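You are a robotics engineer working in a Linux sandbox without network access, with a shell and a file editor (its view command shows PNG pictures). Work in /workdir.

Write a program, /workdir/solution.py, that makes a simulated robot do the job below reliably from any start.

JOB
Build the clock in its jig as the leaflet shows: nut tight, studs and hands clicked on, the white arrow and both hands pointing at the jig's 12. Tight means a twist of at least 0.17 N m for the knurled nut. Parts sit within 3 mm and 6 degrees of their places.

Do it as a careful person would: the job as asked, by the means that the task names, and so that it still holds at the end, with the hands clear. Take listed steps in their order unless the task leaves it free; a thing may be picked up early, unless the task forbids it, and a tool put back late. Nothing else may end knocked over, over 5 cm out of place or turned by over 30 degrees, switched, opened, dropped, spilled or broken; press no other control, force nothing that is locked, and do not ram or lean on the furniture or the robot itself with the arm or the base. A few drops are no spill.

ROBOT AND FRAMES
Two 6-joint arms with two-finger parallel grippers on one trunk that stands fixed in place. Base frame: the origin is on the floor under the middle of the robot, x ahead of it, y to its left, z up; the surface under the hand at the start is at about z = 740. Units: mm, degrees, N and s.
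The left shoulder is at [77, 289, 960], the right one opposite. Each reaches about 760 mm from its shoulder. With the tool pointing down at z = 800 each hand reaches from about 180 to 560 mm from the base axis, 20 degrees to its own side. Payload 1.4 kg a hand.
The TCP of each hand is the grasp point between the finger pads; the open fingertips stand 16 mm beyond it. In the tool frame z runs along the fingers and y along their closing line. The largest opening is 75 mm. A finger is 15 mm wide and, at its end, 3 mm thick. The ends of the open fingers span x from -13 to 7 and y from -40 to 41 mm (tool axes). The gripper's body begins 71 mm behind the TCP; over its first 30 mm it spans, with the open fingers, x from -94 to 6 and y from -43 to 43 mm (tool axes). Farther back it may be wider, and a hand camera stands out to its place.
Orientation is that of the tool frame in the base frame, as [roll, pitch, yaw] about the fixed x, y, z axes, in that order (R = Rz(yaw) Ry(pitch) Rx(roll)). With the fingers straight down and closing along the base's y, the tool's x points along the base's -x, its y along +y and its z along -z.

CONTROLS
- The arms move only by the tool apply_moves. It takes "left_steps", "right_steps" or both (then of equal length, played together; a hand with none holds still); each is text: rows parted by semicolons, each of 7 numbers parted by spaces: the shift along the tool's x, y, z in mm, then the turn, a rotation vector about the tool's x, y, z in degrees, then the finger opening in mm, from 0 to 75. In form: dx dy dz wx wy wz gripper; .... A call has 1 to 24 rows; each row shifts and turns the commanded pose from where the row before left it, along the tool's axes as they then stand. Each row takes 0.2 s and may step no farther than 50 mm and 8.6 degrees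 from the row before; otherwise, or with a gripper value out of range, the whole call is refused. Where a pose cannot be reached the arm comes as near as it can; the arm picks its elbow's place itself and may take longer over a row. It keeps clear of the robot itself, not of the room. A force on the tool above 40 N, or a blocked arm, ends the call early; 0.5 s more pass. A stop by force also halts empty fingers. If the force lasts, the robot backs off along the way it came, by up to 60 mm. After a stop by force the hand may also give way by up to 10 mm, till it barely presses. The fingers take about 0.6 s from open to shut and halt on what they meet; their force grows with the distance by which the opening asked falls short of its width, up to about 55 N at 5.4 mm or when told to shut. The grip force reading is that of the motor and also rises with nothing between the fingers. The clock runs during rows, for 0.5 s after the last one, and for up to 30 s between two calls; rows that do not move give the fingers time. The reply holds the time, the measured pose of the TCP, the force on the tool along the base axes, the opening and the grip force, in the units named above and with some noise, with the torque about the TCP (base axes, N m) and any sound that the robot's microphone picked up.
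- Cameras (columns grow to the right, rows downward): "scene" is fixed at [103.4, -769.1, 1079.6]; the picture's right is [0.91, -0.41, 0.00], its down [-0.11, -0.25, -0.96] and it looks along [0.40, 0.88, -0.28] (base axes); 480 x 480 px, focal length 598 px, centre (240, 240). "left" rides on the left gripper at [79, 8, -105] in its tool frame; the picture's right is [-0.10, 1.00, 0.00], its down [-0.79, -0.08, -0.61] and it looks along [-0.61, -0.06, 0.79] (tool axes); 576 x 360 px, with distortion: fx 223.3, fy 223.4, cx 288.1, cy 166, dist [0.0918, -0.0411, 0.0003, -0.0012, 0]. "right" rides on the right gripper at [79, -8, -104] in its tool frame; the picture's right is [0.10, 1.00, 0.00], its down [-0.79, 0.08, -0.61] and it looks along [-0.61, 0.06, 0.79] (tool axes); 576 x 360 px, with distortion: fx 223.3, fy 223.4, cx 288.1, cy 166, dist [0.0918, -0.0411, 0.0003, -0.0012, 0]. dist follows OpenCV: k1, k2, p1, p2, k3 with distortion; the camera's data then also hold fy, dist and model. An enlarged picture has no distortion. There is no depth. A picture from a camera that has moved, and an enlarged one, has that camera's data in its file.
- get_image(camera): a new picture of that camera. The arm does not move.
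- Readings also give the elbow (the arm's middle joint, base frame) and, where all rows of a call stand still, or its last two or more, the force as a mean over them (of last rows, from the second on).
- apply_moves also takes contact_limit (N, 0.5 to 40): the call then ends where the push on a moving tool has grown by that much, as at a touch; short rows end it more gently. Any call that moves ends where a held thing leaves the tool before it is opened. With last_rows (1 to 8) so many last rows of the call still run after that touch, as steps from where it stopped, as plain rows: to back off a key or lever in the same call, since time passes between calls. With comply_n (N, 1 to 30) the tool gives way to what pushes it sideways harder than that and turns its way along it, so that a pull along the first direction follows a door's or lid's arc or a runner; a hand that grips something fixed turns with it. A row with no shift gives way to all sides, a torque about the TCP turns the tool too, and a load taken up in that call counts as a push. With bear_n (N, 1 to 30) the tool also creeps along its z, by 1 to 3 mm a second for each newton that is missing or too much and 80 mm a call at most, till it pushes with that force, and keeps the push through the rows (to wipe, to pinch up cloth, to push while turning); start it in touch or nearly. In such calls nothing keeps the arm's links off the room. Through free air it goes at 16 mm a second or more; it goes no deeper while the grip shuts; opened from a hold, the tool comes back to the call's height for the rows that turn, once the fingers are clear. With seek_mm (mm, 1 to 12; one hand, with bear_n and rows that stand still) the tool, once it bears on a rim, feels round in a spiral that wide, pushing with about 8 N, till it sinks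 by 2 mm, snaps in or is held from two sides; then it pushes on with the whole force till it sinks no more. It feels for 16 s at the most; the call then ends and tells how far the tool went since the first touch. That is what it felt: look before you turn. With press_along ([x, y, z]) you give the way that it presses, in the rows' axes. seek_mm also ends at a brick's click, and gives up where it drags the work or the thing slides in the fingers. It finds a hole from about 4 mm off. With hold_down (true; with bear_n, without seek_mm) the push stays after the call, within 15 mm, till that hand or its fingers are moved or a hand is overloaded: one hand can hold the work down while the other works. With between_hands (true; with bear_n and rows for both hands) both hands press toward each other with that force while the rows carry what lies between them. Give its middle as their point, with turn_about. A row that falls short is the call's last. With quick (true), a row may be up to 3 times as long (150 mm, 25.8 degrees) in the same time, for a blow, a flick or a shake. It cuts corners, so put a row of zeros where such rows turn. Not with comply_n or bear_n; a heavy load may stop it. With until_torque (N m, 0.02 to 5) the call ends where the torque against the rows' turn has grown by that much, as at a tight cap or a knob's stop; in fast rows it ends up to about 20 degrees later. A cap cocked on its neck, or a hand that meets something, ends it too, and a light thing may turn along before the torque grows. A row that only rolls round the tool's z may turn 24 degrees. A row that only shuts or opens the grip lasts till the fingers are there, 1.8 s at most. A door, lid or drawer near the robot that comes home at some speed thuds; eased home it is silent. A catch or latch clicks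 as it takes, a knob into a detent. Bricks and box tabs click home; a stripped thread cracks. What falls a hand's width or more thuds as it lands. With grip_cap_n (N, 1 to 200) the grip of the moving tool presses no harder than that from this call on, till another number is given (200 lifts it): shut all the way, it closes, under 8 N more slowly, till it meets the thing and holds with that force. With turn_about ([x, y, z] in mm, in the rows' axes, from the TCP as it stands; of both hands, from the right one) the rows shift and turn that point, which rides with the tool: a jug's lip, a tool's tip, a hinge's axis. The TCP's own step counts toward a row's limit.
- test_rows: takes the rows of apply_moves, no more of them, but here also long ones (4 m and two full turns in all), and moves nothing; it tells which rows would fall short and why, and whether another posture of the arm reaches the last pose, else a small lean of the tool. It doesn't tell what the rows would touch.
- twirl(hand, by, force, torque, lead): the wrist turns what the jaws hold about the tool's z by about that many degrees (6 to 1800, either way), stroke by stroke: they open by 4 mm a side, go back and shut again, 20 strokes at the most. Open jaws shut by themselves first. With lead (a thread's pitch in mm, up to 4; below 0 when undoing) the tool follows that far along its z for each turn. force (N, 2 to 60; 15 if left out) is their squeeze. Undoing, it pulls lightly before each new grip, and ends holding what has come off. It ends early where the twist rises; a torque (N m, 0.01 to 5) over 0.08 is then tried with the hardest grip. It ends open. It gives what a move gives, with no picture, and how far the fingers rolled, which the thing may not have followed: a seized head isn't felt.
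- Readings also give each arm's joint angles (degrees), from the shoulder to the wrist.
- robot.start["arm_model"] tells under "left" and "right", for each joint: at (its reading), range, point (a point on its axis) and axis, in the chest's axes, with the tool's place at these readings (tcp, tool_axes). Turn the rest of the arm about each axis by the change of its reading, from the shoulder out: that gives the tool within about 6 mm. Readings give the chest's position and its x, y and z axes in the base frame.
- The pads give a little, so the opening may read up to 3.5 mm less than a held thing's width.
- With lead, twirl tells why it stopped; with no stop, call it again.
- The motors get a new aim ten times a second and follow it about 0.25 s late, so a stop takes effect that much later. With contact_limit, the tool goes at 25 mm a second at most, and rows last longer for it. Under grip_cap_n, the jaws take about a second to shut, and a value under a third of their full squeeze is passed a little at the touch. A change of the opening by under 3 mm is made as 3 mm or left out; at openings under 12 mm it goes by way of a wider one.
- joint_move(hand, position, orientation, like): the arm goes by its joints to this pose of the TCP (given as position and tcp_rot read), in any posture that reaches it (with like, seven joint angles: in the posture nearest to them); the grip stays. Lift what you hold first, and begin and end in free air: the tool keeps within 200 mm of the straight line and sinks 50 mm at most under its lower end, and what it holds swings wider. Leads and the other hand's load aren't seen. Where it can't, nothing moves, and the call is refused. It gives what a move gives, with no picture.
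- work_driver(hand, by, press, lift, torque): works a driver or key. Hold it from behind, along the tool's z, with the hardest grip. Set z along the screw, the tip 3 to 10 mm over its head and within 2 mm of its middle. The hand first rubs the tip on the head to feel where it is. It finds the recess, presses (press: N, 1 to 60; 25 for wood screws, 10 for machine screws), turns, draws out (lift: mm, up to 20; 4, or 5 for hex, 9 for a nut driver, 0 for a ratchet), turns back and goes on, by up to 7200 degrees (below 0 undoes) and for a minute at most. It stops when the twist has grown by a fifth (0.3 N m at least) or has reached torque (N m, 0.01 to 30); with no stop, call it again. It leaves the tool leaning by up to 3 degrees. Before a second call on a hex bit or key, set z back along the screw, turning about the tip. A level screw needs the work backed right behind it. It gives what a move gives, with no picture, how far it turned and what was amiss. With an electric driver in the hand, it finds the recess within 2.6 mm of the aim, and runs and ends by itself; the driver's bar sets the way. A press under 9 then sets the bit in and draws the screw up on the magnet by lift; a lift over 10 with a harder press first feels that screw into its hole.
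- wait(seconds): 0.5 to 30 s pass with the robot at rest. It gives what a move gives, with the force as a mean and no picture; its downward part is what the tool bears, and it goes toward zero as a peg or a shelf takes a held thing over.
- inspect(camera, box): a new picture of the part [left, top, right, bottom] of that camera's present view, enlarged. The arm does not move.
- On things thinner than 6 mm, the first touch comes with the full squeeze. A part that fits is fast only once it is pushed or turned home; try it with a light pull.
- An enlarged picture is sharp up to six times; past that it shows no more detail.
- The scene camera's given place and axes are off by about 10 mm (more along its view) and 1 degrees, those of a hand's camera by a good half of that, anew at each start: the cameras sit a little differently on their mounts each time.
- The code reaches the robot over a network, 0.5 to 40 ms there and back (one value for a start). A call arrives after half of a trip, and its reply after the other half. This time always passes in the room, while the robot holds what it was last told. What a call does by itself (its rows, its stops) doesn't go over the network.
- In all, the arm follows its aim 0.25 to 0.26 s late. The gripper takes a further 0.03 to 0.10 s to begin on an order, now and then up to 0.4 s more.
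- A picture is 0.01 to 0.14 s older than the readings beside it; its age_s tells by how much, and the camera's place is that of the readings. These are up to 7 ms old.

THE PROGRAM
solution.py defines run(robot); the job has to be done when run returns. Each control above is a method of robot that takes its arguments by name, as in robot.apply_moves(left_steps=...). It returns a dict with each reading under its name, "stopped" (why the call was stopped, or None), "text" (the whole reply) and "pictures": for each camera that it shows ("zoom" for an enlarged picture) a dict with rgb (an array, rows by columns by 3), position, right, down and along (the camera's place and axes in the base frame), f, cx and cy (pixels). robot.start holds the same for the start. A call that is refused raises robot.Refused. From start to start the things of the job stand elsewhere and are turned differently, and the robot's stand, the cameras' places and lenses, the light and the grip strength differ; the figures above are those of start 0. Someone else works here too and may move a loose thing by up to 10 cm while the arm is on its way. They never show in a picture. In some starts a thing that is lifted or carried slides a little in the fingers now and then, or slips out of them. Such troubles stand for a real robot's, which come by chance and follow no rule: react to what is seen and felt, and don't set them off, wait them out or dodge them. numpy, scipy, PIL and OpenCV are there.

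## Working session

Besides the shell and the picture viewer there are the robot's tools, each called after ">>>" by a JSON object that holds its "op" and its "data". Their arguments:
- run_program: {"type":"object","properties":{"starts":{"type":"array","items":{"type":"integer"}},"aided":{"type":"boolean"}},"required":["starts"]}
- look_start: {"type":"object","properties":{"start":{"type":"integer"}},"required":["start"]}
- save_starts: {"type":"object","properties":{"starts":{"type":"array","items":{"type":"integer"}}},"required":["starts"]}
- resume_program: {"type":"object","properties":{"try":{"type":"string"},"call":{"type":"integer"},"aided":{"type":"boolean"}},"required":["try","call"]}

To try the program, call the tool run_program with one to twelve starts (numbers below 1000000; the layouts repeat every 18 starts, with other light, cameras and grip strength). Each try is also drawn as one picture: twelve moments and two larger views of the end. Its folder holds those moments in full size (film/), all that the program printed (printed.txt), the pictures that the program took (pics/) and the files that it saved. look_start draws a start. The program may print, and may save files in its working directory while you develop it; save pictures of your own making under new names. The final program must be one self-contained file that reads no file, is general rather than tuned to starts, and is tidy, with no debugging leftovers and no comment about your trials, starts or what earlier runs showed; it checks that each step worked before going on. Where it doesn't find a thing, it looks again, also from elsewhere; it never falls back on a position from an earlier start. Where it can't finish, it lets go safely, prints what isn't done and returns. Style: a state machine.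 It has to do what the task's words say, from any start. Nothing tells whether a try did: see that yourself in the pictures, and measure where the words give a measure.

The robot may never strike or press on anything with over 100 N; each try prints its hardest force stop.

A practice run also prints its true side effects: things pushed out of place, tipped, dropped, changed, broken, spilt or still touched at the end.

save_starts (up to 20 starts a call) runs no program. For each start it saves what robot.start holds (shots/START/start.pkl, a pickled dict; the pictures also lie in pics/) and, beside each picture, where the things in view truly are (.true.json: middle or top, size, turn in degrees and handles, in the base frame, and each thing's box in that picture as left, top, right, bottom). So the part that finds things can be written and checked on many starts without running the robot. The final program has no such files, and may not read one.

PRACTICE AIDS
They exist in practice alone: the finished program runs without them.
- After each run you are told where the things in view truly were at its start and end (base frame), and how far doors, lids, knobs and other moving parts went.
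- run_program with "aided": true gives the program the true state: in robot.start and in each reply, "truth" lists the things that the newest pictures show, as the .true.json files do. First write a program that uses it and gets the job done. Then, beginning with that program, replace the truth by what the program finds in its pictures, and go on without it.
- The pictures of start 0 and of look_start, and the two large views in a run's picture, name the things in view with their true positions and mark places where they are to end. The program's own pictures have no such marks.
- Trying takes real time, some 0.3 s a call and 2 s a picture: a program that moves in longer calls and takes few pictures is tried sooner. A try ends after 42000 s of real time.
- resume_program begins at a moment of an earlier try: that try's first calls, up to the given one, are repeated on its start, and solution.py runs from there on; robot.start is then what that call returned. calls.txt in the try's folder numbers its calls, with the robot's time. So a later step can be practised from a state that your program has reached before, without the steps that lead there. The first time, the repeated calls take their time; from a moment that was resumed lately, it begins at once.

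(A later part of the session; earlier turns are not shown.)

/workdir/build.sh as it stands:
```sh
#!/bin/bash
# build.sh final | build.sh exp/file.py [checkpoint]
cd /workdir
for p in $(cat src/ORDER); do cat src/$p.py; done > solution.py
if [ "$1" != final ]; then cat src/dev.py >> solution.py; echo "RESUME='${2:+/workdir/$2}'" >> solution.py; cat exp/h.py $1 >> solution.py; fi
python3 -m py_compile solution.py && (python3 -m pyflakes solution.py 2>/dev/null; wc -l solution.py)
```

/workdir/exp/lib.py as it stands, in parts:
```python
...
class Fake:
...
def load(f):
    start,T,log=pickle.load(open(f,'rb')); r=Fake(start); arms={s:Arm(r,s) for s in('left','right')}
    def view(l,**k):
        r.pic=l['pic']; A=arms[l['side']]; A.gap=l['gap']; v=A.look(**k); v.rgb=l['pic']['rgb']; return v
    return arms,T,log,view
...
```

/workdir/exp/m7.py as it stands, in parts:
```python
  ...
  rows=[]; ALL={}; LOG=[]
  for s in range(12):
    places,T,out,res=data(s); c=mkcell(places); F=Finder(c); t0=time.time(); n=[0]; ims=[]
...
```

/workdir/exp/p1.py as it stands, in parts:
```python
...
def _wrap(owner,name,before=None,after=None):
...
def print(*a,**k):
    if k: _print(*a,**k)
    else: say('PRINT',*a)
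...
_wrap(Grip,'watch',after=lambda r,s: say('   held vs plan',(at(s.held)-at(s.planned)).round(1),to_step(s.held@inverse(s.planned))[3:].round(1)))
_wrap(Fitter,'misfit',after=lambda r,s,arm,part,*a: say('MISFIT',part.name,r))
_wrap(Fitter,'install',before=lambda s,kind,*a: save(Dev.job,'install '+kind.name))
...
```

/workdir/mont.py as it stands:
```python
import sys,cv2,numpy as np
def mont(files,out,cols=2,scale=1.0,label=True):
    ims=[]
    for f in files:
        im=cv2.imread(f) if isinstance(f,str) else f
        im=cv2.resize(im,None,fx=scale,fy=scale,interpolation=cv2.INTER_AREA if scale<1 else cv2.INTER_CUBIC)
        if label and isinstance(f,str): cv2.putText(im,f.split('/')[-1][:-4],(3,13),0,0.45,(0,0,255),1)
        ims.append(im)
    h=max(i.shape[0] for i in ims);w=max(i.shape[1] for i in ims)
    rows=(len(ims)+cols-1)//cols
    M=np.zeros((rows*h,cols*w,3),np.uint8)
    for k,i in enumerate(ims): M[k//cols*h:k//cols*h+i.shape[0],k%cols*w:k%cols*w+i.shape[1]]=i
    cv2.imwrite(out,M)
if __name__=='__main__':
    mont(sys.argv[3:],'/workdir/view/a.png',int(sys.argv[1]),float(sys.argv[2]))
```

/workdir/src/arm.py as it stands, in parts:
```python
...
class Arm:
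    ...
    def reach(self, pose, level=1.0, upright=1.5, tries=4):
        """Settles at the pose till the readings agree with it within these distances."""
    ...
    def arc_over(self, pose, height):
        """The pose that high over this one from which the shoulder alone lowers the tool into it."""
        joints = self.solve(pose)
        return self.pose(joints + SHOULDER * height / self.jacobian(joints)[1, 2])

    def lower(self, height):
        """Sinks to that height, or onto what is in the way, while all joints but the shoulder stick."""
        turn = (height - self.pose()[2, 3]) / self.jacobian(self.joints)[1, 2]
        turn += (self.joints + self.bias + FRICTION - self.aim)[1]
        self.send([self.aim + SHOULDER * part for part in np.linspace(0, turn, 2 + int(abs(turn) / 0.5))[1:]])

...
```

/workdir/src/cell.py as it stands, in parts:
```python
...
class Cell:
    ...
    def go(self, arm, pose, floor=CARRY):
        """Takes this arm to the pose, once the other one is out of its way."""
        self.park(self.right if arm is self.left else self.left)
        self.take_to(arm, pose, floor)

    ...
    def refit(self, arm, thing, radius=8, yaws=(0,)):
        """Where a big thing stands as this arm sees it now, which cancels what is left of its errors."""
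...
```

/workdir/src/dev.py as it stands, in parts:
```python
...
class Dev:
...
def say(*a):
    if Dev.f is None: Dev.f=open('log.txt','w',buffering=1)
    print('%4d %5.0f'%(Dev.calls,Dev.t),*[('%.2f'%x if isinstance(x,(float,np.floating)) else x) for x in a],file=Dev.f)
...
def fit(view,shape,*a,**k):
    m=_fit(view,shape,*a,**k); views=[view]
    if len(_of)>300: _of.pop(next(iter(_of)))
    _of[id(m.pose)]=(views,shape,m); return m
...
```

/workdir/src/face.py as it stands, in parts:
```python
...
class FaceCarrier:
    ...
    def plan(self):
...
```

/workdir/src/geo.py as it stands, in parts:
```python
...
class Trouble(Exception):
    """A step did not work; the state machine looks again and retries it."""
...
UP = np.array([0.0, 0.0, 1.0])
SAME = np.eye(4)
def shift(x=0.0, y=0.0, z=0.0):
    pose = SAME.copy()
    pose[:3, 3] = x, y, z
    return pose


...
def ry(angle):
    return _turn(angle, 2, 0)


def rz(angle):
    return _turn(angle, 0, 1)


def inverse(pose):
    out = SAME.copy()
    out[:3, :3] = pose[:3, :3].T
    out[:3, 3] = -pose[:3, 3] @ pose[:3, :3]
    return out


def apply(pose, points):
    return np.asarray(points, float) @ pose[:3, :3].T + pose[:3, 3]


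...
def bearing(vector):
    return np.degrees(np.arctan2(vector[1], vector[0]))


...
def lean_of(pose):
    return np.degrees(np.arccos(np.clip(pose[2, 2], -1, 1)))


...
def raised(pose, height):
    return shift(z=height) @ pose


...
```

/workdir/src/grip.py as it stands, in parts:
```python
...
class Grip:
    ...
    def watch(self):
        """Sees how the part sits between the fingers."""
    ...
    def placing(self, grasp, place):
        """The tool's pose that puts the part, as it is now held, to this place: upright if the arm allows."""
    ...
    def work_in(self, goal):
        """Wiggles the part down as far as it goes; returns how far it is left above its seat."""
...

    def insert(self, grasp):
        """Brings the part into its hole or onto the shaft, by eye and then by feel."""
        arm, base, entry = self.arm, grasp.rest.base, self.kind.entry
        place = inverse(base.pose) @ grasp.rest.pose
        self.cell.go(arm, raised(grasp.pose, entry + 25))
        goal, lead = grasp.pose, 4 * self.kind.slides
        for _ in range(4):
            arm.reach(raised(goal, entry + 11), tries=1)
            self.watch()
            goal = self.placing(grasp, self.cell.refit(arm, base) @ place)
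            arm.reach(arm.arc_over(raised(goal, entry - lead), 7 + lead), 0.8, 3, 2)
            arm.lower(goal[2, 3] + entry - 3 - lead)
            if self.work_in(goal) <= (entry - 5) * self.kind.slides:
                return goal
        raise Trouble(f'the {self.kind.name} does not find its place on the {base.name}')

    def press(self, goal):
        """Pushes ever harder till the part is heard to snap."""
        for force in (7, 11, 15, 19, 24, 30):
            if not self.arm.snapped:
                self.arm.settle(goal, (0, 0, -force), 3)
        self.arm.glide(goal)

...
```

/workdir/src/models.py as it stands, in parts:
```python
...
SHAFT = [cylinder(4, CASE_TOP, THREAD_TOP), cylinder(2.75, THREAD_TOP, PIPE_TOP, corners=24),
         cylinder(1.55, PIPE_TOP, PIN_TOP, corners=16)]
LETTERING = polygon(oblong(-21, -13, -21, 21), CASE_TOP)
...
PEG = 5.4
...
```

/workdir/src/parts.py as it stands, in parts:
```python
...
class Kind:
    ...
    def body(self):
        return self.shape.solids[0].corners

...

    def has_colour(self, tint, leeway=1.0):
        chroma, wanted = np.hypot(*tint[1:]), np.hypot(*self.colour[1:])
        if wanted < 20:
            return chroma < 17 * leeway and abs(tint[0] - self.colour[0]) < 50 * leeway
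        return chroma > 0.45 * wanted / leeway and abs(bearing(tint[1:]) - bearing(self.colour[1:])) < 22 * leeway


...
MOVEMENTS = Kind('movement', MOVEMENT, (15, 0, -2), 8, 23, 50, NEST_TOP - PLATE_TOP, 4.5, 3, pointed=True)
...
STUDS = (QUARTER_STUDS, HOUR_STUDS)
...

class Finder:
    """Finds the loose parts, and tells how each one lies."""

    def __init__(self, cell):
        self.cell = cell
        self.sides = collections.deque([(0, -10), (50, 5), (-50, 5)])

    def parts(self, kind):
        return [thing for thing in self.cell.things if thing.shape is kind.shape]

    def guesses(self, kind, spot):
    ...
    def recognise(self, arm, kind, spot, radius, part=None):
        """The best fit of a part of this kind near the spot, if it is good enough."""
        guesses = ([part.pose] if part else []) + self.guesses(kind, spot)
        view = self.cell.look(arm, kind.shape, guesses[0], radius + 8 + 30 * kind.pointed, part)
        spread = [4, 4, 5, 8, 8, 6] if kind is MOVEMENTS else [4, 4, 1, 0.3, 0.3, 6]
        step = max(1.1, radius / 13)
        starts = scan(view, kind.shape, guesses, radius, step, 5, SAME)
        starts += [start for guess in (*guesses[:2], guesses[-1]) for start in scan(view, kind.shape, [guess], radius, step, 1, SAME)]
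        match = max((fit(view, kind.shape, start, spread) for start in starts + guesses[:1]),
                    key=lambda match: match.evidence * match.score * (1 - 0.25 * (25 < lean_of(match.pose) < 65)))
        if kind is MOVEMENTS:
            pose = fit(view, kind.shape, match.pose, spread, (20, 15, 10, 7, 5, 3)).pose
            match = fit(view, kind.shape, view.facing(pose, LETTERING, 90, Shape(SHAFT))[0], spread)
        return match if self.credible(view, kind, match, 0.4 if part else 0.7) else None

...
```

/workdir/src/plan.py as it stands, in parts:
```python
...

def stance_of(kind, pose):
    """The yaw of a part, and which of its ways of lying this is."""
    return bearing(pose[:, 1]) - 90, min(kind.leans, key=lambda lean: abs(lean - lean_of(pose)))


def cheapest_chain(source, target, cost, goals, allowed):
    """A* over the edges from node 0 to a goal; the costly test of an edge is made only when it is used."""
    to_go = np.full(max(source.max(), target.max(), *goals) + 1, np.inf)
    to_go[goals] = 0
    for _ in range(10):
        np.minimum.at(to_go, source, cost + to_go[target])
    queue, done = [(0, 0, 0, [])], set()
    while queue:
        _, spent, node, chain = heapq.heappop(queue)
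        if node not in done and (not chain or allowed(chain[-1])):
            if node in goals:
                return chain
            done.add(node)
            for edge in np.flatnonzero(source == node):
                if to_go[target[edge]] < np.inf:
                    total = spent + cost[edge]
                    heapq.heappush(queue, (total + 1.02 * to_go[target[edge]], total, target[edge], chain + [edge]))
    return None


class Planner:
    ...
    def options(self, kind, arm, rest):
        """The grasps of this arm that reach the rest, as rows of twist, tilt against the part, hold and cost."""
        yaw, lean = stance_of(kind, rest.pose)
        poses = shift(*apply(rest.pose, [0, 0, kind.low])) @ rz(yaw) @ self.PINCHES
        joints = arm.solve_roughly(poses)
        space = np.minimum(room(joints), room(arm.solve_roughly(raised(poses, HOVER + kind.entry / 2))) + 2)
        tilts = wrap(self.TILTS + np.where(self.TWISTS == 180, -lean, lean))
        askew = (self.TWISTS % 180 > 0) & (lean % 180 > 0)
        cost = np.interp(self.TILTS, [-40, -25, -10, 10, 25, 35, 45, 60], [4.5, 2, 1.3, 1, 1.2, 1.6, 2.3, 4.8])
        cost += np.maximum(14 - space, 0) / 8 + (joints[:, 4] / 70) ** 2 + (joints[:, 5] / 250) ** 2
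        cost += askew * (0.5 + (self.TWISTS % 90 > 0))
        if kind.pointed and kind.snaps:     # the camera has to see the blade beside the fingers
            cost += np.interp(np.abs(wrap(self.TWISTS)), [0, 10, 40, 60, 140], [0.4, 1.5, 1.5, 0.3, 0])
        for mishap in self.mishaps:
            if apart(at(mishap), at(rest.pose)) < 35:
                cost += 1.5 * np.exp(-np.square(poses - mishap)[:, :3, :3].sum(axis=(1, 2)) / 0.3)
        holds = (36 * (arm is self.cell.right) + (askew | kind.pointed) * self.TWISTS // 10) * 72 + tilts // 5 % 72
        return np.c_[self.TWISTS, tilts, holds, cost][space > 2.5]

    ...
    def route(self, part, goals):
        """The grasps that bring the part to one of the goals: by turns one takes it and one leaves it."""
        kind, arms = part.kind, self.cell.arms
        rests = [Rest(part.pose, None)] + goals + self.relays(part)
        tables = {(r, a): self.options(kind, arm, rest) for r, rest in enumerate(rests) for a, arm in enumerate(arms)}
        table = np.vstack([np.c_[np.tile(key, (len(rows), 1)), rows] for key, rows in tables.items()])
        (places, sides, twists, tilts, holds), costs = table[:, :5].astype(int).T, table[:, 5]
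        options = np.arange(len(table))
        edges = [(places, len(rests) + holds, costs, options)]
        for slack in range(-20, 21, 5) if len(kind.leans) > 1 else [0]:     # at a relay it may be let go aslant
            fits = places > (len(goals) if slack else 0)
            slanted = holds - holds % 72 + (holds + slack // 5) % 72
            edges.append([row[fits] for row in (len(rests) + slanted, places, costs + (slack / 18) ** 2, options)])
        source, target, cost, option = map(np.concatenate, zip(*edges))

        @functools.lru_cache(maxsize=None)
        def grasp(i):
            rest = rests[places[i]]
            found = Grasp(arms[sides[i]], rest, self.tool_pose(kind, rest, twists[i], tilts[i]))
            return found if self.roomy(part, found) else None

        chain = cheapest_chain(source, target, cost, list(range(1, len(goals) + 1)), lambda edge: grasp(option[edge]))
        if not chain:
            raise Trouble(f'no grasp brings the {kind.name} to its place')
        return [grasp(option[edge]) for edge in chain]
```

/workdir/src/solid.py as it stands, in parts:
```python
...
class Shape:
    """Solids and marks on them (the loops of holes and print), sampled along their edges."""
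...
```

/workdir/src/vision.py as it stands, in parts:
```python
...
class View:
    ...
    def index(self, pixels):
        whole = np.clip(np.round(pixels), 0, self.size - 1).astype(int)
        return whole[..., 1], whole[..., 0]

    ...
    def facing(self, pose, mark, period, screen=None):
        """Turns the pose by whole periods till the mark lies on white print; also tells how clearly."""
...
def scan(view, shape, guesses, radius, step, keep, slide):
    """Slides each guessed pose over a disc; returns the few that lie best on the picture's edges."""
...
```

View /workdir/start0/pics/000_scene.png

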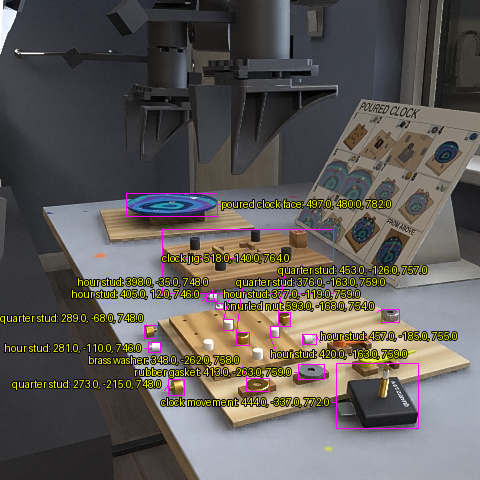

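```bash
cd /workdir && cat exp/n1.py; python3 - <<'E'
import json,glob,collections
for s in range(18):
    T={}
    for f in glob.glob(f'shots/{s}/**/*.true.json',recursive=True):
        d=json.load(open(f))
        L=d if isinstance(d,list) else d.get('things',d)
        for t in L:
            c=t.get('centre') or t.get('middle')
            T[(t['name'],tuple(round(x) for x in c))]=t
    out=[]
    for (n,c),t in sorted(T.items()):
        if 'stud' in n: out.append('%s%s:%s'%(n[0],c[2],round(t.get('tilt') or 0)))
    j=[c for (n,c) in T if 'jig' in n]
    print(s,j,' '.join(out))
E
```

```text
exec(open('/workdir/exp/m7.py').read().split("if __name__")[0])
ALL=pickle.load(open('exp/found.pkl','rb'))
def full(s):
    c=mkcell(ALL[s][0]); r=Fake(pickle.load(open(f'shots/{s}/start.pkl','rb'))); c.left,c.right=c.arms=[Arm(r,x) for x in('left','right')]
    for k,pose,sc in ALL[s][1]: c.things.append(Part(KINDS[k],Match(pose,sc,0,0,0,0)))
    return c
def desc(g):
    h=bearing(g.pose[:,1])-90; t=bearing([-g.pose[2,2],(rz(-h)@g.pose)[0,2]]); return '%s(%d,%d)'%(g.arm.side[0].upper(),wrap(h),round(t))
if __name__=='__main__':
  for s in map(int,sys.argv[1:]):
    c=full(s); P=Planner(c); jig=c.jig.pose; print('start',s,'dist',round(apart(at(jig),(60,300)))); legs=0
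    holes={QUARTER_STUDS:[0,3,6,9],HOUR_STUDS:[1,2,4,5,7,8,10,11]}
    for k,z in ((MOVEMENTS,22),(GASKETS,38),(WASHERS,48),(NUTS,50),(QUARTER_STUDS,0),(HOUR_STUDS,0),(HOUR_HANDS,61),(MINUTE_HANDS,70)):
        if k is WASHERS: c.face.pose=raised(jig,42)
        for p in Finder(c).parts(k)[:k.count]:
            goals=[Rest(raised(jig,z),c.jig)] if z else [Rest(c.face.pose@FACE_HOLES[h],c.face) for h in holes[k]]; t0=time.time()
            try: R=P.route(p,goals)
            except Trouble as e: print('   !!',e,apply(inverse(c.tray.pose),at(p.pose)).round(),round(lean_of(p.pose)),'%.1fs'%(time.time()-t0)); continue
            print('   %-12s %3d %.1fs'%(k.name,lean_of(p.pose),time.time()-t0),' '.join(desc(a)+'>'+desc(b)+(b.rest.base.name if b.rest.base else 'flat') for a,b in zip(R[::2],R[1::2]))); legs+=len(R)//2
            p.pose=R[-1].rest.pose
            if not z: holes[k].pop([g is R[-1].rest for g in goals].index(True))
    print('   legs',legs)
0 [(518, 140, 764)] h746:92 h759:0 h748:180 h746:92 h759:0 h755:92 q748:92 q748:92 q759:0 q757:0
1 [(468, 240, 764)] h759:0 h746:92 h759:0 h759:0 h755:92 h746:92 q748:0 q759:0 q759:0 q757:0
2 [(618, 190, 764)] h746:92 h759:0 h759:0 h746:92 h755:92 h746:92 q748:92 q748:0 q759:0 q759:0
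3 [(502, 119, 764)] h759:0 h746:92 h759:0 h746:92 h755:92 h755:92 q748:0 q748:0 q759:0 q757:0
4 [(416, 202, 764)] h746:92 h755:92 h759:0 h759:0 h746:92 h755:92 q748:0 q759:0 q759:0 q757:0
5 [(618, 190, 764)] h746:92 h746:92 h759:0 h746:92 h759:0 h755:92 q748:180 q748:0 q759:0 q759:0
6 [(544, 144, 764)] h746:92 h746:92 h759:0 h759:0 h759:0 h759:0 q748:0 q759:0 q759:0 q759:0
7 [(568, 190, 764)] h746:92 h746:92 h759:0 h759:0 h759:0 h746:92 q748:92 q759:0 q759:0 q759:0
8 [(432, 262, 764)] h746:92 h759:0 h759:0 h759:0 h755:92 h748:180 q748:0 q748:0 q759:0 q757:0
9 [(525, 245, 764)] h746:92 h759:0 h746:92 h759:0 h755:92 h746:92 q748:180 q748:0 q759:0 q757:0
10 [(573, 199, 764)] h746:92 h746:92 h759:0 h755:92 h759:0 h755:92 q748:0 q759:0 q759:0 q757:0
11 [(418, 140, 764)] h746:92 h759:0 h746:92 h746:92 h759:0 h759:0 q748:0 q757:0 q759:0 q759:0
12 [(522, 188, 764)] h759:0 h759:0 h755:92 h746:92 h759:0 h755:92 q748:180 q748:0 q759:0 q759:0
13 [(419, 174, 764)] h759:0 h746:92 h759:0 h759:0 h746:92 h755:92 q748:0 q748:0 q759:0 q757:0
14 [(517, 330, 764)] h746:92 h746:92 h759:0 h759:0 h746:92 h755:92 q748:180 q748:0 q759:0 q757:0
15 [(468, 290, 764)] h746:92 h746:92 h759:0 h746:92 h755:92 h755:92 q748:0 q759:0 q759:0 q759:0
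16 [(471, 57, 764)] h746:92 h746:92 h759:0 h759:0 h759:0 h755:92 q748:0 q748:0 q759:0 q759:0
17 [(568, 190, 764)] h746:92 h759:0 h759:0 h746:92 h759:0 h757:180 q748:0 q748:92 q759:0 q757:0
```

```bash
cd /workdir && cp -r src old/src_048 && python3 - <<'E'
import re
def sub(f,a,b):
    s=open(f).read(); assert s.count(a)==1,(f,a,s.count(a)); open(f,'w').write(s.replace(a,b))
open('exp/ed.py','w').write('''def sub(f,a,b):
    f='/workdir/'+(f if '/' in f else 'src/%s.py'%f); s=open(f).read(); assert s.count(a)==1,(f,a,s.count(a)); open(f,'w').write(s.replace(a,b))
def between(f,a,z,b):
    f='/workdir/'+(f if '/' in f else 'src/%s.py'%f); s=open(f).read(); assert s.count(a)==1,(f,a,s.count(a)); i=s.index(a); j=s.index(z,i+len(a)) if z else len(s); open(f,'w').write(s[:i]+b+s[j:])
''')
exec(open('exp/ed.py').read())
between('parts',"        starts += [start for guess in (*guesses[:2]","        if kind is MOVEMENTS:\n            pose = fit",
'''        for guess in (*guesses[:2], guesses[-1]):
            starts += scan(view, kind.shape, [guess], radius, step, 1, SAME)
        matches = sorted((fit(view, kind.shape, start, spread) for start in starts + guesses[:1]), key=merit)
        propped = max((fit(view, kind.shape, match.pose, [4, 4, 2, 25, 25, 10], (14, 12, 10, 7, 7, 5, 3, 2, 2))
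                       for match in matches[-4:]), key=merit)
        match = propped if merit(propped) > 1.4 * abs(merit(matches[-1])) else matches[-1]
''')
sub('parts','''class Finder:
''','''def merit(match):
    return match.evidence * match.score * (1 - 0.2 * (25 < lean_of(match.pose) < 65))


class Finder:
''')
E
cat exp/lib.py | head -30; python3 exp/m7.py | cut -c1-200
```

```text
import sys,pickle,glob,time,os
os.environ['OMP_NUM_THREADS']=os.environ['OPENBLAS_NUM_THREADS']='1'
sys.path.insert(0,'/workdir')
from mont import mont
for part in open('/workdir/src/ORDER').read().split(): exec(compile(open(f'/workdir/src/{part}.py').read(),f'/workdir/src/{part}.py','exec'))
np.set_printoptions(precision=2,suppress=True,linewidth=200)
class Fake:
    def __init__(s,start): s.start=start
    def inspect(s,**k): return {'pictures':{'zoom':s.pic}}
def load(f):
    start,T,log=pickle.load(open(f,'rb')); r=Fake(start); arms={s:Arm(r,s) for s in('left','right')}
    def view(l,**k):
        r.pic=l['pic']; A=arms[l['side']]; A.gap=l['gap']; v=A.look(**k); v.rgb=l['pic']['rgb']; return v
    return arms,T,log,view
def draw(v,items,up=1,gamma=1,text=''):
    rgb=v.rgb if hasattr(v,'rgb') else cv2.cvtColor(v.lab,cv2.COLOR_Lab2RGB)*255
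    im=(255*(rgb[:,:,::-1]/255)**gamma).astype(np.uint8); im[cv2.Canny(v.clear*255,1,2)>0]=(0,160,0)
    im=cv2.resize(im,None,fx=up,fy=up,interpolation=cv2.INTER_CUBIC)
    for (sh,T),col in zip(items,itertools.cycle([(255,0,255)])):
        for u in v.project(v.outline(sh,T)[0]):
            x,y=np.round((u+.5)*up-.5).astype(int)
            if 0<=x<im.shape[1] and 0<=y<im.shape[0]: im[y,x]=col
    cv2.putText(im,text,(4,16),0,.55,(0,0,255),1)
    return im
class _A:
    def __init__(s,d): s.d=d; s.joints=d['joints']; s.side=d['side']; s.gap=d['gap']
    def camera(s): return s.d['eye']
    def pose(s): return s.d['tool']
def unpack(d):
    rgb=cv2.imdecode(d['rgb'],1); v=View(_A(d),dict(rgb=rgb,f=d['focal'],cx=d['centre'][0]+.5,cy=d['centre'][1]+.5)); v.rgb=rgb; v.clear=cv2.imdecode(d['clear'],0); v.call=d['call']; return v
Still running in the background as job /tmp/bash_jobs.1000/4ffe4f062704 (pid 8701).
```

```bash
tail -n +31 /tmp/bash_jobs.1000/4ffe4f062704/stdout | head -50; cat /tmp/bash_jobs.1000/4ffe4f062704/stderr | tail -5
```

```text
0 [1, 1, 1, 1, 1, 1, 4, 8] zooms [180] 59s yaw 1 
1 [1, 1, 1, 1, 1, 1, 4, 8] zooms [144] 51s yaw -1 LEAN hour stud 92 101 
2 [1, 1, 1, 1, 1, 1, 4, 9] zooms [128] 44s yaw 0 LEAN knurled nut 0 86 
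3 [1, 1, 1, 1, 1, 1, 5, 8] zooms [180] 59s yaw 2 LEAN quarter stud 0 11 
4 [1, 1, 1, 1, 1, 1, 4, 8] zooms [150] 45s yaw 0 LEAN hour stud 92 80 
5 [1, 1, 1, 1, 1, 1, 4, 8] zooms [151] 45s yaw 0 
6 [0, 1, 1, 1, 1, 1, 4, 7] zooms [178] 64s MISS clock movement [ 597. -335.  768.] MISS hour stud [ 422. -114.  759.] 
7 [1, 1, 1, 1, 1, 0, 3, 8] zooms [187] 57s yaw 1 MISS knurled nut [ 596. -106.  754.] LEAN quarter stud 92 45 MISS hour stud [ 452. -106.  759.] MISS quarter stud [452. -62. 759.] 
8 [1, 1, 1, 1, 1, 1, 4, 7] zooms [183] 57s yaw 0 MISS hour stud [369. -44. 759.] 
9 [1, 1, 1, 1, 1, 1, 4, 8] zooms [149] 52s yaw 0 
10 [1, 1, 1, 1, 1, 1, 3, 9] zooms [140] 50s yaw -1 LEAN quarter stud 0 8 MISS quarter stud [477. -75. 757.] 
11 [1, 1, 1, 1, 1, 1, 4, 8] zooms [152] 49s yaw 0 
0 hour stud False 0.58 0.47 1.0 [ 261. -218.  746.] 90 [78.  0. 54.]
0 hour hand False 0.56 0.36 1.0 [ 469. -272.  757.] 0 [ 97. -18.  70.]
0 minute hand True 0.91 0.9 1.0 [ 469. -272.  757.] 0 [ 96. -18.  70.]
0 hour stud False 0.7 0.5 1.0 [ 261. -218.  746.] 87 [72.  1. 51.]
0 hour hand True 0.76 0.62 0.88 [ 472. -222.  749.] 0 [79. 16. 43.]
0 hour hand True 0.85 0.79 1.0 [ 469. -219.  757.] 0 [78. 16. 43.]
0 quarter stud False 0.46 0.24 1.0 [294. -44. 757.] 79 [76.  1. 22.]
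1 hour stud False 0.49 0.24 1.0 [448.   2. 754.] 50 [99. -4. -2.]
2 hour hand False 0.48 0.34 1.0 [ 393. -191.  757.] 11 [61.  2. 18.]
2 hour stud False 0.48 0.32 0.94 [ 572. -228.  754.] 47 [64.  3. 22.]
2 hour stud False 0.46 0.35 1.0 [382. -93. 755.] 86 [86. -0. -1.]
2 hour stud False 0.5 0.3 1.0 [605. -79. 754.] 50 [94.  0.  0.]
3 hour hand False 0.48 0.3 0.83 [ 427. -258.  757.] 0 [73.  2. 16.]
3 hour stud False 0.49 0.27 1.0 [ 257. -513.  745.] 61 [26.  3. 14.]
3 hour stud False 0.5 0.3 1.0 [ 261. -254.  745.] 49 [93. -9. 56.]
3 hour hand True 0.82 0.69 0.88 [ 472. -255.  750.] 4 [72. 24. 47.]
3 hour hand True 0.83 0.71 1.0 [ 470. -258.  757.] 0 [71. 24. 47.]
3 minute hand True 0.93 0.9 1.0 [ 471. -311.  757.] 0 [ 93. -18.  71.]
3 movement False 0.54 0.25 0.84 [ 323. -296.  746.] 9 [86. -0. 20.]
3 quarter stud False 0.47 0.34 1.0 [388. 136. 796.] 94 [88.  6. 29.]
3 hour stud False 0.58 0.48 1.0 [ 266. -136.  745.] 46 [91. -6. 63.]
3 hour stud False 0.46 0.32 1.0 [ 566. -235.  755.] 85 [90. -0.  0.]
4 movement False 0.58 0.28 0.99 [ 266. -225.  749.] 8 [82.  2. 22.]
4 hour hand False 0.47 0.35 0.84 [ 259. -215.  749.] 17 [60.  5. 22.]
4 hour stud False 0.56 0.27 1.0 [ 385. -292.  745.] 60 [97.  0. -0.]
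4 hour stud False 0.46 0.3 1.0 [ 472. -130.  755.] 96 [70.  0. -2.]
5 movement False 0.48 0.3 0.99 [ 364. -139.  748.] 1 [69. -2. -6.]
5 quarter stud False 0.51 0.29 1.0 [551. 216. 777.] 53 [78.  5. 24.]
6 hour hand True 0.81 0.68 0.88 [ 483. -165.  750.] 4 [71. 30. 48.]
6 minute hand True 0.93 0.92 1.0 [ 481. -221.  757.] 0 [ 95. -19.  78.]
6 quarter stud False 0.52 0.27 1.0 [ 626. -337.  748.] 94 [54.  2. 13.]
6 quarter stud False 0.52 0.43 1.0 [ 480. -168.  762.] 29 [72. 30. 48.]
6 hour hand True 0.77 0.57 0.87 [ 485. -172.  749.] 0 [71. 29. 41.]
6 hour hand True 0.86 0.76 1.0 [ 481. -169.  757.] 0 [70. 29. 41.]
7 hour stud False 0.5 0.3 1.0 [593. -98. 754.] 40 [97.  0. -0.]
7 movement False 0.54 0.24 1.0 [ 318. -100.  750.] 5 [67.  1. -9.]
7 movement False 0.51 0.27 1.0 [318. -98. 751.] 3 [67.  1. -9.]
7 quarter stud False 0.57 0.23 0.95 [572. 159. 778.] 88 [75.  8. 21.]
```

View /workdir/view/a.png

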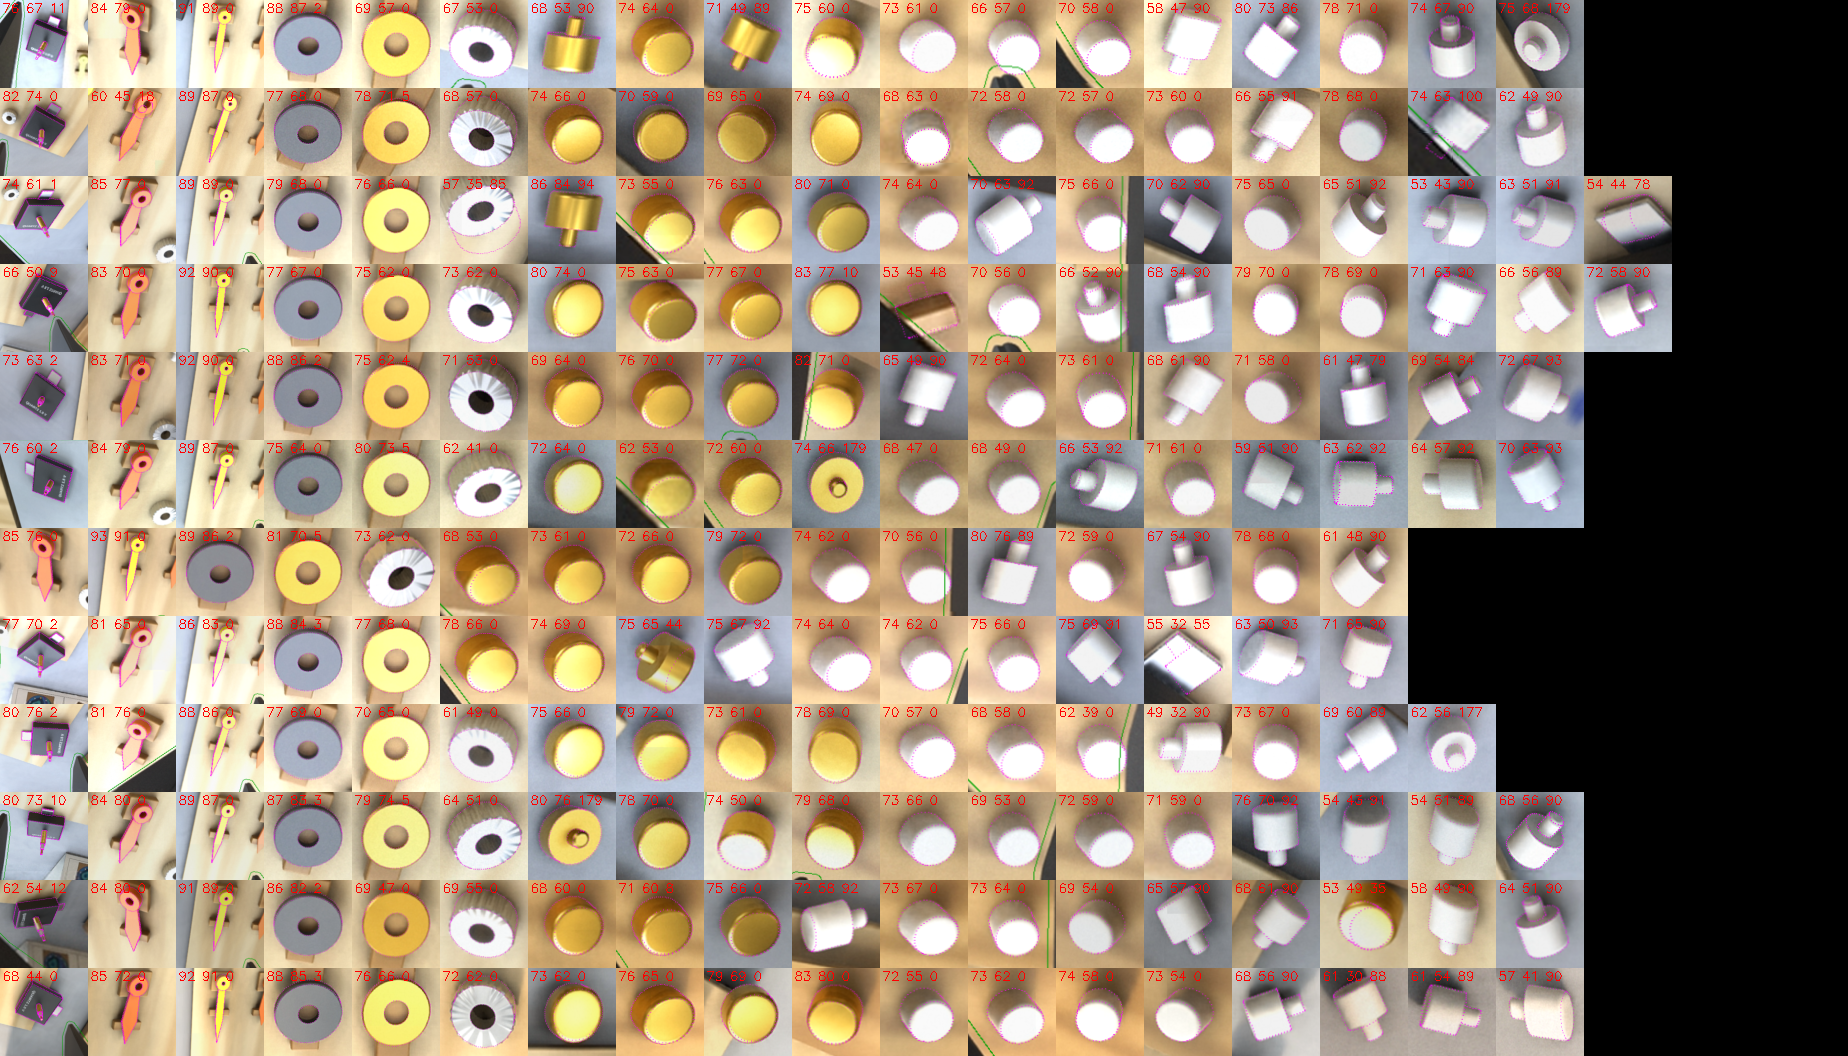

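```bash
cd /workdir && python3 - <<'E'
exec(open('exp/ed.py').read())
between('parts',"        matches = sorted((fit(view, kind.shape, start, spread)","        return match if self.credible",
'''        matches = sorted((fit(view, kind.shape, start, spread) for start in starts + guesses[:1]), key=kind.merit)
        for match in matches[-3:] if matches[-1].score > 0.3 else []:      # it may be propped up on something
            pose = fit(view, kind.shape, match.pose, [4, 4, 2, 25, 25, 10], (14, 12, 10, 7, 7, 5, 3)).pose
            match = fit(view, kind.shape, kind.rested(pose), spread)
            matches += [match] * int(match.score > (0.5 if part else 0.6))
        match = max(matches, key=kind.merit)
        if kind is MOVEMENTS:
            pose = fit(view, kind.shape, match.pose, spread, (20, 15, 10, 7, 5, 3)).pose
            match = fit(view, kind.shape, view.facing(pose, LETTERING, 90, Shape(SHAFT))[0], spread)
''')
between('parts','def merit(match):','class Finder:','')
sub('parts','''    def has_colour(''','''    def stance(self, pose):
        """The yaw and the lean of a part, taken as one of its ways of lying if that is near."""
        lean = min(self.leans, key=lambda lean: abs(lean - lean_of(pose)))
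        if abs(lean - lean_of(pose)) > 12 and not self.pointed:
            lean = 5 * round(lean_of(pose) / 5)
        return bearing(pose[:, 2]) if lean % 180 else bearing(pose[:, 1]) - 90, lean

    def rested(self, pose):
        (yaw, lean), middle = self.stance(pose), self.body.mean(axis=0)
        return pose if self is MOVEMENTS else shift(*apply(pose, middle)) @ rz(yaw) @ ry(lean) @ shift(*-middle)

    def merit(self, match):
        return match.evidence * match.score * (0.75 if self.stance(match.pose)[1] % 90 else 1)

    def has_colour(''')
between('plan','def stance_of(','def cheapest_chain','')
s=open('src/plan.py').read().replace('stance_of(kind, rest.pose)','kind.stance(rest.pose)'); open('src/plan.py','w').write(s)
sub('plan',"        holds = (36","""        if rest.base:                       # a low camera hardly sees where the hole is
            cost += np.maximum(self.TILTS - 35, 0) / 4
        holds = (36""")
sub('plan',"(slack / 18) ** 2","(slack / 10) ** 2")
E
sed -i 's/for s in range(12):/for s in map(int,sys.argv[1:]):/; s/pickle.dump(ALL,open(.exp\/found.pkl.,.wb.))/pickle.dump(ALL,open("exp\/found%s.pkl"%sys.argv[1],"wb"))/; s/view\/a.png.,np.vstack(rows))/view\/a%s.png'"'"'%sys.argv[1],np.vstack(rows))/' exp/m7.py
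(timeout 560 python3 exp/m7.py 0 1 2 3 4 5 > /tmp/a.txt &  timeout 560 python3 exp/m7.py 6 7 8 9 10 11 > /tmp/b.txt; wait); grep -h zooms /tmp/a.txt /tmp/b.txt | cut -c1-200
```

```text
0 [1, 1, 1, 1, 1, 1, 4, 8] zooms [180] 53s yaw 1 
1 [1, 1, 1, 1, 1, 1, 4, 8] zooms [150] 53s yaw -1 
2 [1, 1, 1, 1, 1, 1, 4, 9] zooms [151] 45s yaw 0 
3 [1, 1, 1, 1, 1, 1, 4, 8] zooms [180] 57s yaw 1 
4 [1, 1, 1, 1, 1, 1, 4, 8] zooms [150] 47s yaw 0 
5 [1, 1, 1, 1, 1, 1, 4, 8] zooms [151] 46s yaw 0 
6 [0, 1, 1, 1, 1, 1, 4, 7] zooms [178] 67s MISS clock movement [ 597. -335.  768.] MISS hour stud [ 422. -114.  759.] 
7 [1, 1, 1, 1, 1, 0, 3, 7] zooms [186] 60s yaw 1 MISS knurled nut [ 596. -106.  754.] LEAN quarter stud 92 40 MISS hour stud [ 452. -106.  759.] MISS quarter stud [452. -62. 759.] 
8 [1, 1, 1, 1, 1, 1, 4, 7] zooms [183] 59s yaw 0 MISS hour stud [369. -44. 759.] 
9 [1, 1, 1, 1, 1, 1, 4, 8] zooms [150] 51s yaw 0 
10 [1, 1, 1, 1, 1, 1, 4, 8] zooms [141] 52s yaw -1 
11 [1, 1, 1, 1, 1, 1, 4, 7] zooms [152] 49s yaw 0 MISS hour stud [183.  50. 746.] 
```

```bash
cd /workdir && python3 - <<'E'
exec(open('exp/ed.py').read())
between('grip','    def insert(self, grasp):','    def press(self','''    def pegged(self, base, place):
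        """Whether the peg of the held stud is seen to be in the hole."""
        self.watch()
        foot = apply(inverse(self.cell.refit(self.arm, base) @ place) @ self.part.pose, -PEG * UP)
        return np.hypot(*foot[:2]) < 2 and foot[2] < -0.5

    def insert(self, grasp):
        """Brings the part into its hole or onto the shaft, by eye and then by feel."""
        arm, kind, base = self.arm, self.kind, grasp.rest.base
        place = inverse(base.pose) @ grasp.rest.pose
        self.cell.go(arm, raised(grasp.pose, kind.entry + 25))
        goal, lead = grasp.pose, 4 * kind.slides
        for _ in range(5):
            arm.reach(raised(goal, kind.entry + 11), tries=1)
            self.watch()
            goal = self.placing(grasp, self.cell.refit(arm, base) @ place)
            arm.reach(arm.arc_over(raised(goal, kind.entry - lead), 7 + lead), 0.8, 3, 2)
            arm.lower(goal[2, 3] + kind.entry - 3 - lead)
            if self.work_in(goal) <= (kind.entry - 5) * kind.slides:
                if arm.snapped or kind not in STUDS or self.pegged(base, place):
                    return goal
        raise Trouble(f'the {kind.name} does not find its place on the {base.name}')

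''')
sub('exp/p1.py',"_wrap(Fitter,'misfit'","""_wrap(Grip,'pegged',after=lambda r,s,base,place: say('   PEGGED',r,apply(inverse(Dev.refit@place)@s.part.pose,-PEG*UP).round(1)))
_wrap(Cell,'refit',after=lambda r,*a,**k: setattr(Dev,'refit',r))
_wrap(Fitter,'misfit'""")
E
ls runs | tail -8; ./build.sh exp/p1.py runs/048
```

```text
043_start0
043_start1
043_start2
044_start2
045_start2
046_start0
047_start0
048_start0
2093 solution.py
```

>>> {"op": "resume_program", "data": {"try": "048_start0", "call": 859}}

```text
start 0: the program ran to its end; ended at 2776 s after 857 calls; force stops 0; side effects: none; picture: runs/049_start0/film.png
truly, at the start (base frame, mm): clock jig middle [518.0, 140.0, 764.0], turned -90.0 degrees; clock movement middle [444.0, -337.0, 772.0], turned 74.0 degrees; rubber gasket middle [413.0, -263.0, 759.0], turned -90.0 degrees; poured clock face middle [497.0, 480.0, 782.0], turned -72.0 degrees; brass washer middle [348.0, -262.0, 758.0], turned -90.0 degrees; knurled nut middle [593.0, -168.0, 754.0], turned 44.0 degrees; quarter stud middle [289.0, -68.0, 748.0], turned 93.0 degrees; hour stud middle [377.0, -119.0, 759.0], turned -90.0 degrees; hour stud middle [420.0, -163.0, 759.0], turned -90.0 degrees; quarter stud middle [273.0, -215.0, 748.0], turned -90.0 degrees; hour stud middle [405.0, 12.0, 746.0], turned -23.0 degrees; hour stud middle [281.0, -110.0, 746.0], turned -115.0 degrees; quarter stud middle [376.0, -163.0, 759.0], turned -90.0 degrees; hour stud middle [457.0, -185.0, 755.0], turned -107.0 degrees; hour stud middle [398.0, -35.0, 748.0], turned 133.0 degrees; quarter stud middle [453.0, -126.0, 757.0], turned -123.0 degrees
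truly, at the end (base frame, mm): clock jig middle [517.0, 141.0, 764.0], turned -90.0 degrees; clock movement middle [515.0, 141.0, 790.0], turned -90.0 degrees; rubber gasket middle [507.0, 142.0, 780.0], turned -57.0 degrees; poured clock face middle [507.0, 142.0, 785.0], turned -91.0 degrees; knurled nut middle [507.0, 141.0, 795.0], turned -73.0 degrees; quarter stud middle [423.0, 143.0, 790.0], turned 123.0 degrees; hour stud middle [434.0, 101.0, 790.0], turned -70.0 degrees; hour stud middle [579.0, 99.0, 790.0], turned -59.0 degrees; quarter stud middle [591.0, 141.0, 790.0], turned -85.0 degrees; hour stud middle [461.0, -74.0, 755.0], turned -132.0 degrees; hour stud middle [435.0, 185.0, 790.0], turned 63.0 degrees; quarter stud middle [508.0, 226.0, 790.0], turned -39.0 degrees; hour stud middle [457.0, -185.0, 755.0], turned -105.0 degrees; hour stud middle [398.0, -35.0, 748.0], turned 133.0 degrees; quarter stud middle [506.0, 58.0, 790.0], turned -102.0 degrees; hour stud middle [550.0, 214.0, 792.0], turned -45.0 degrees
```

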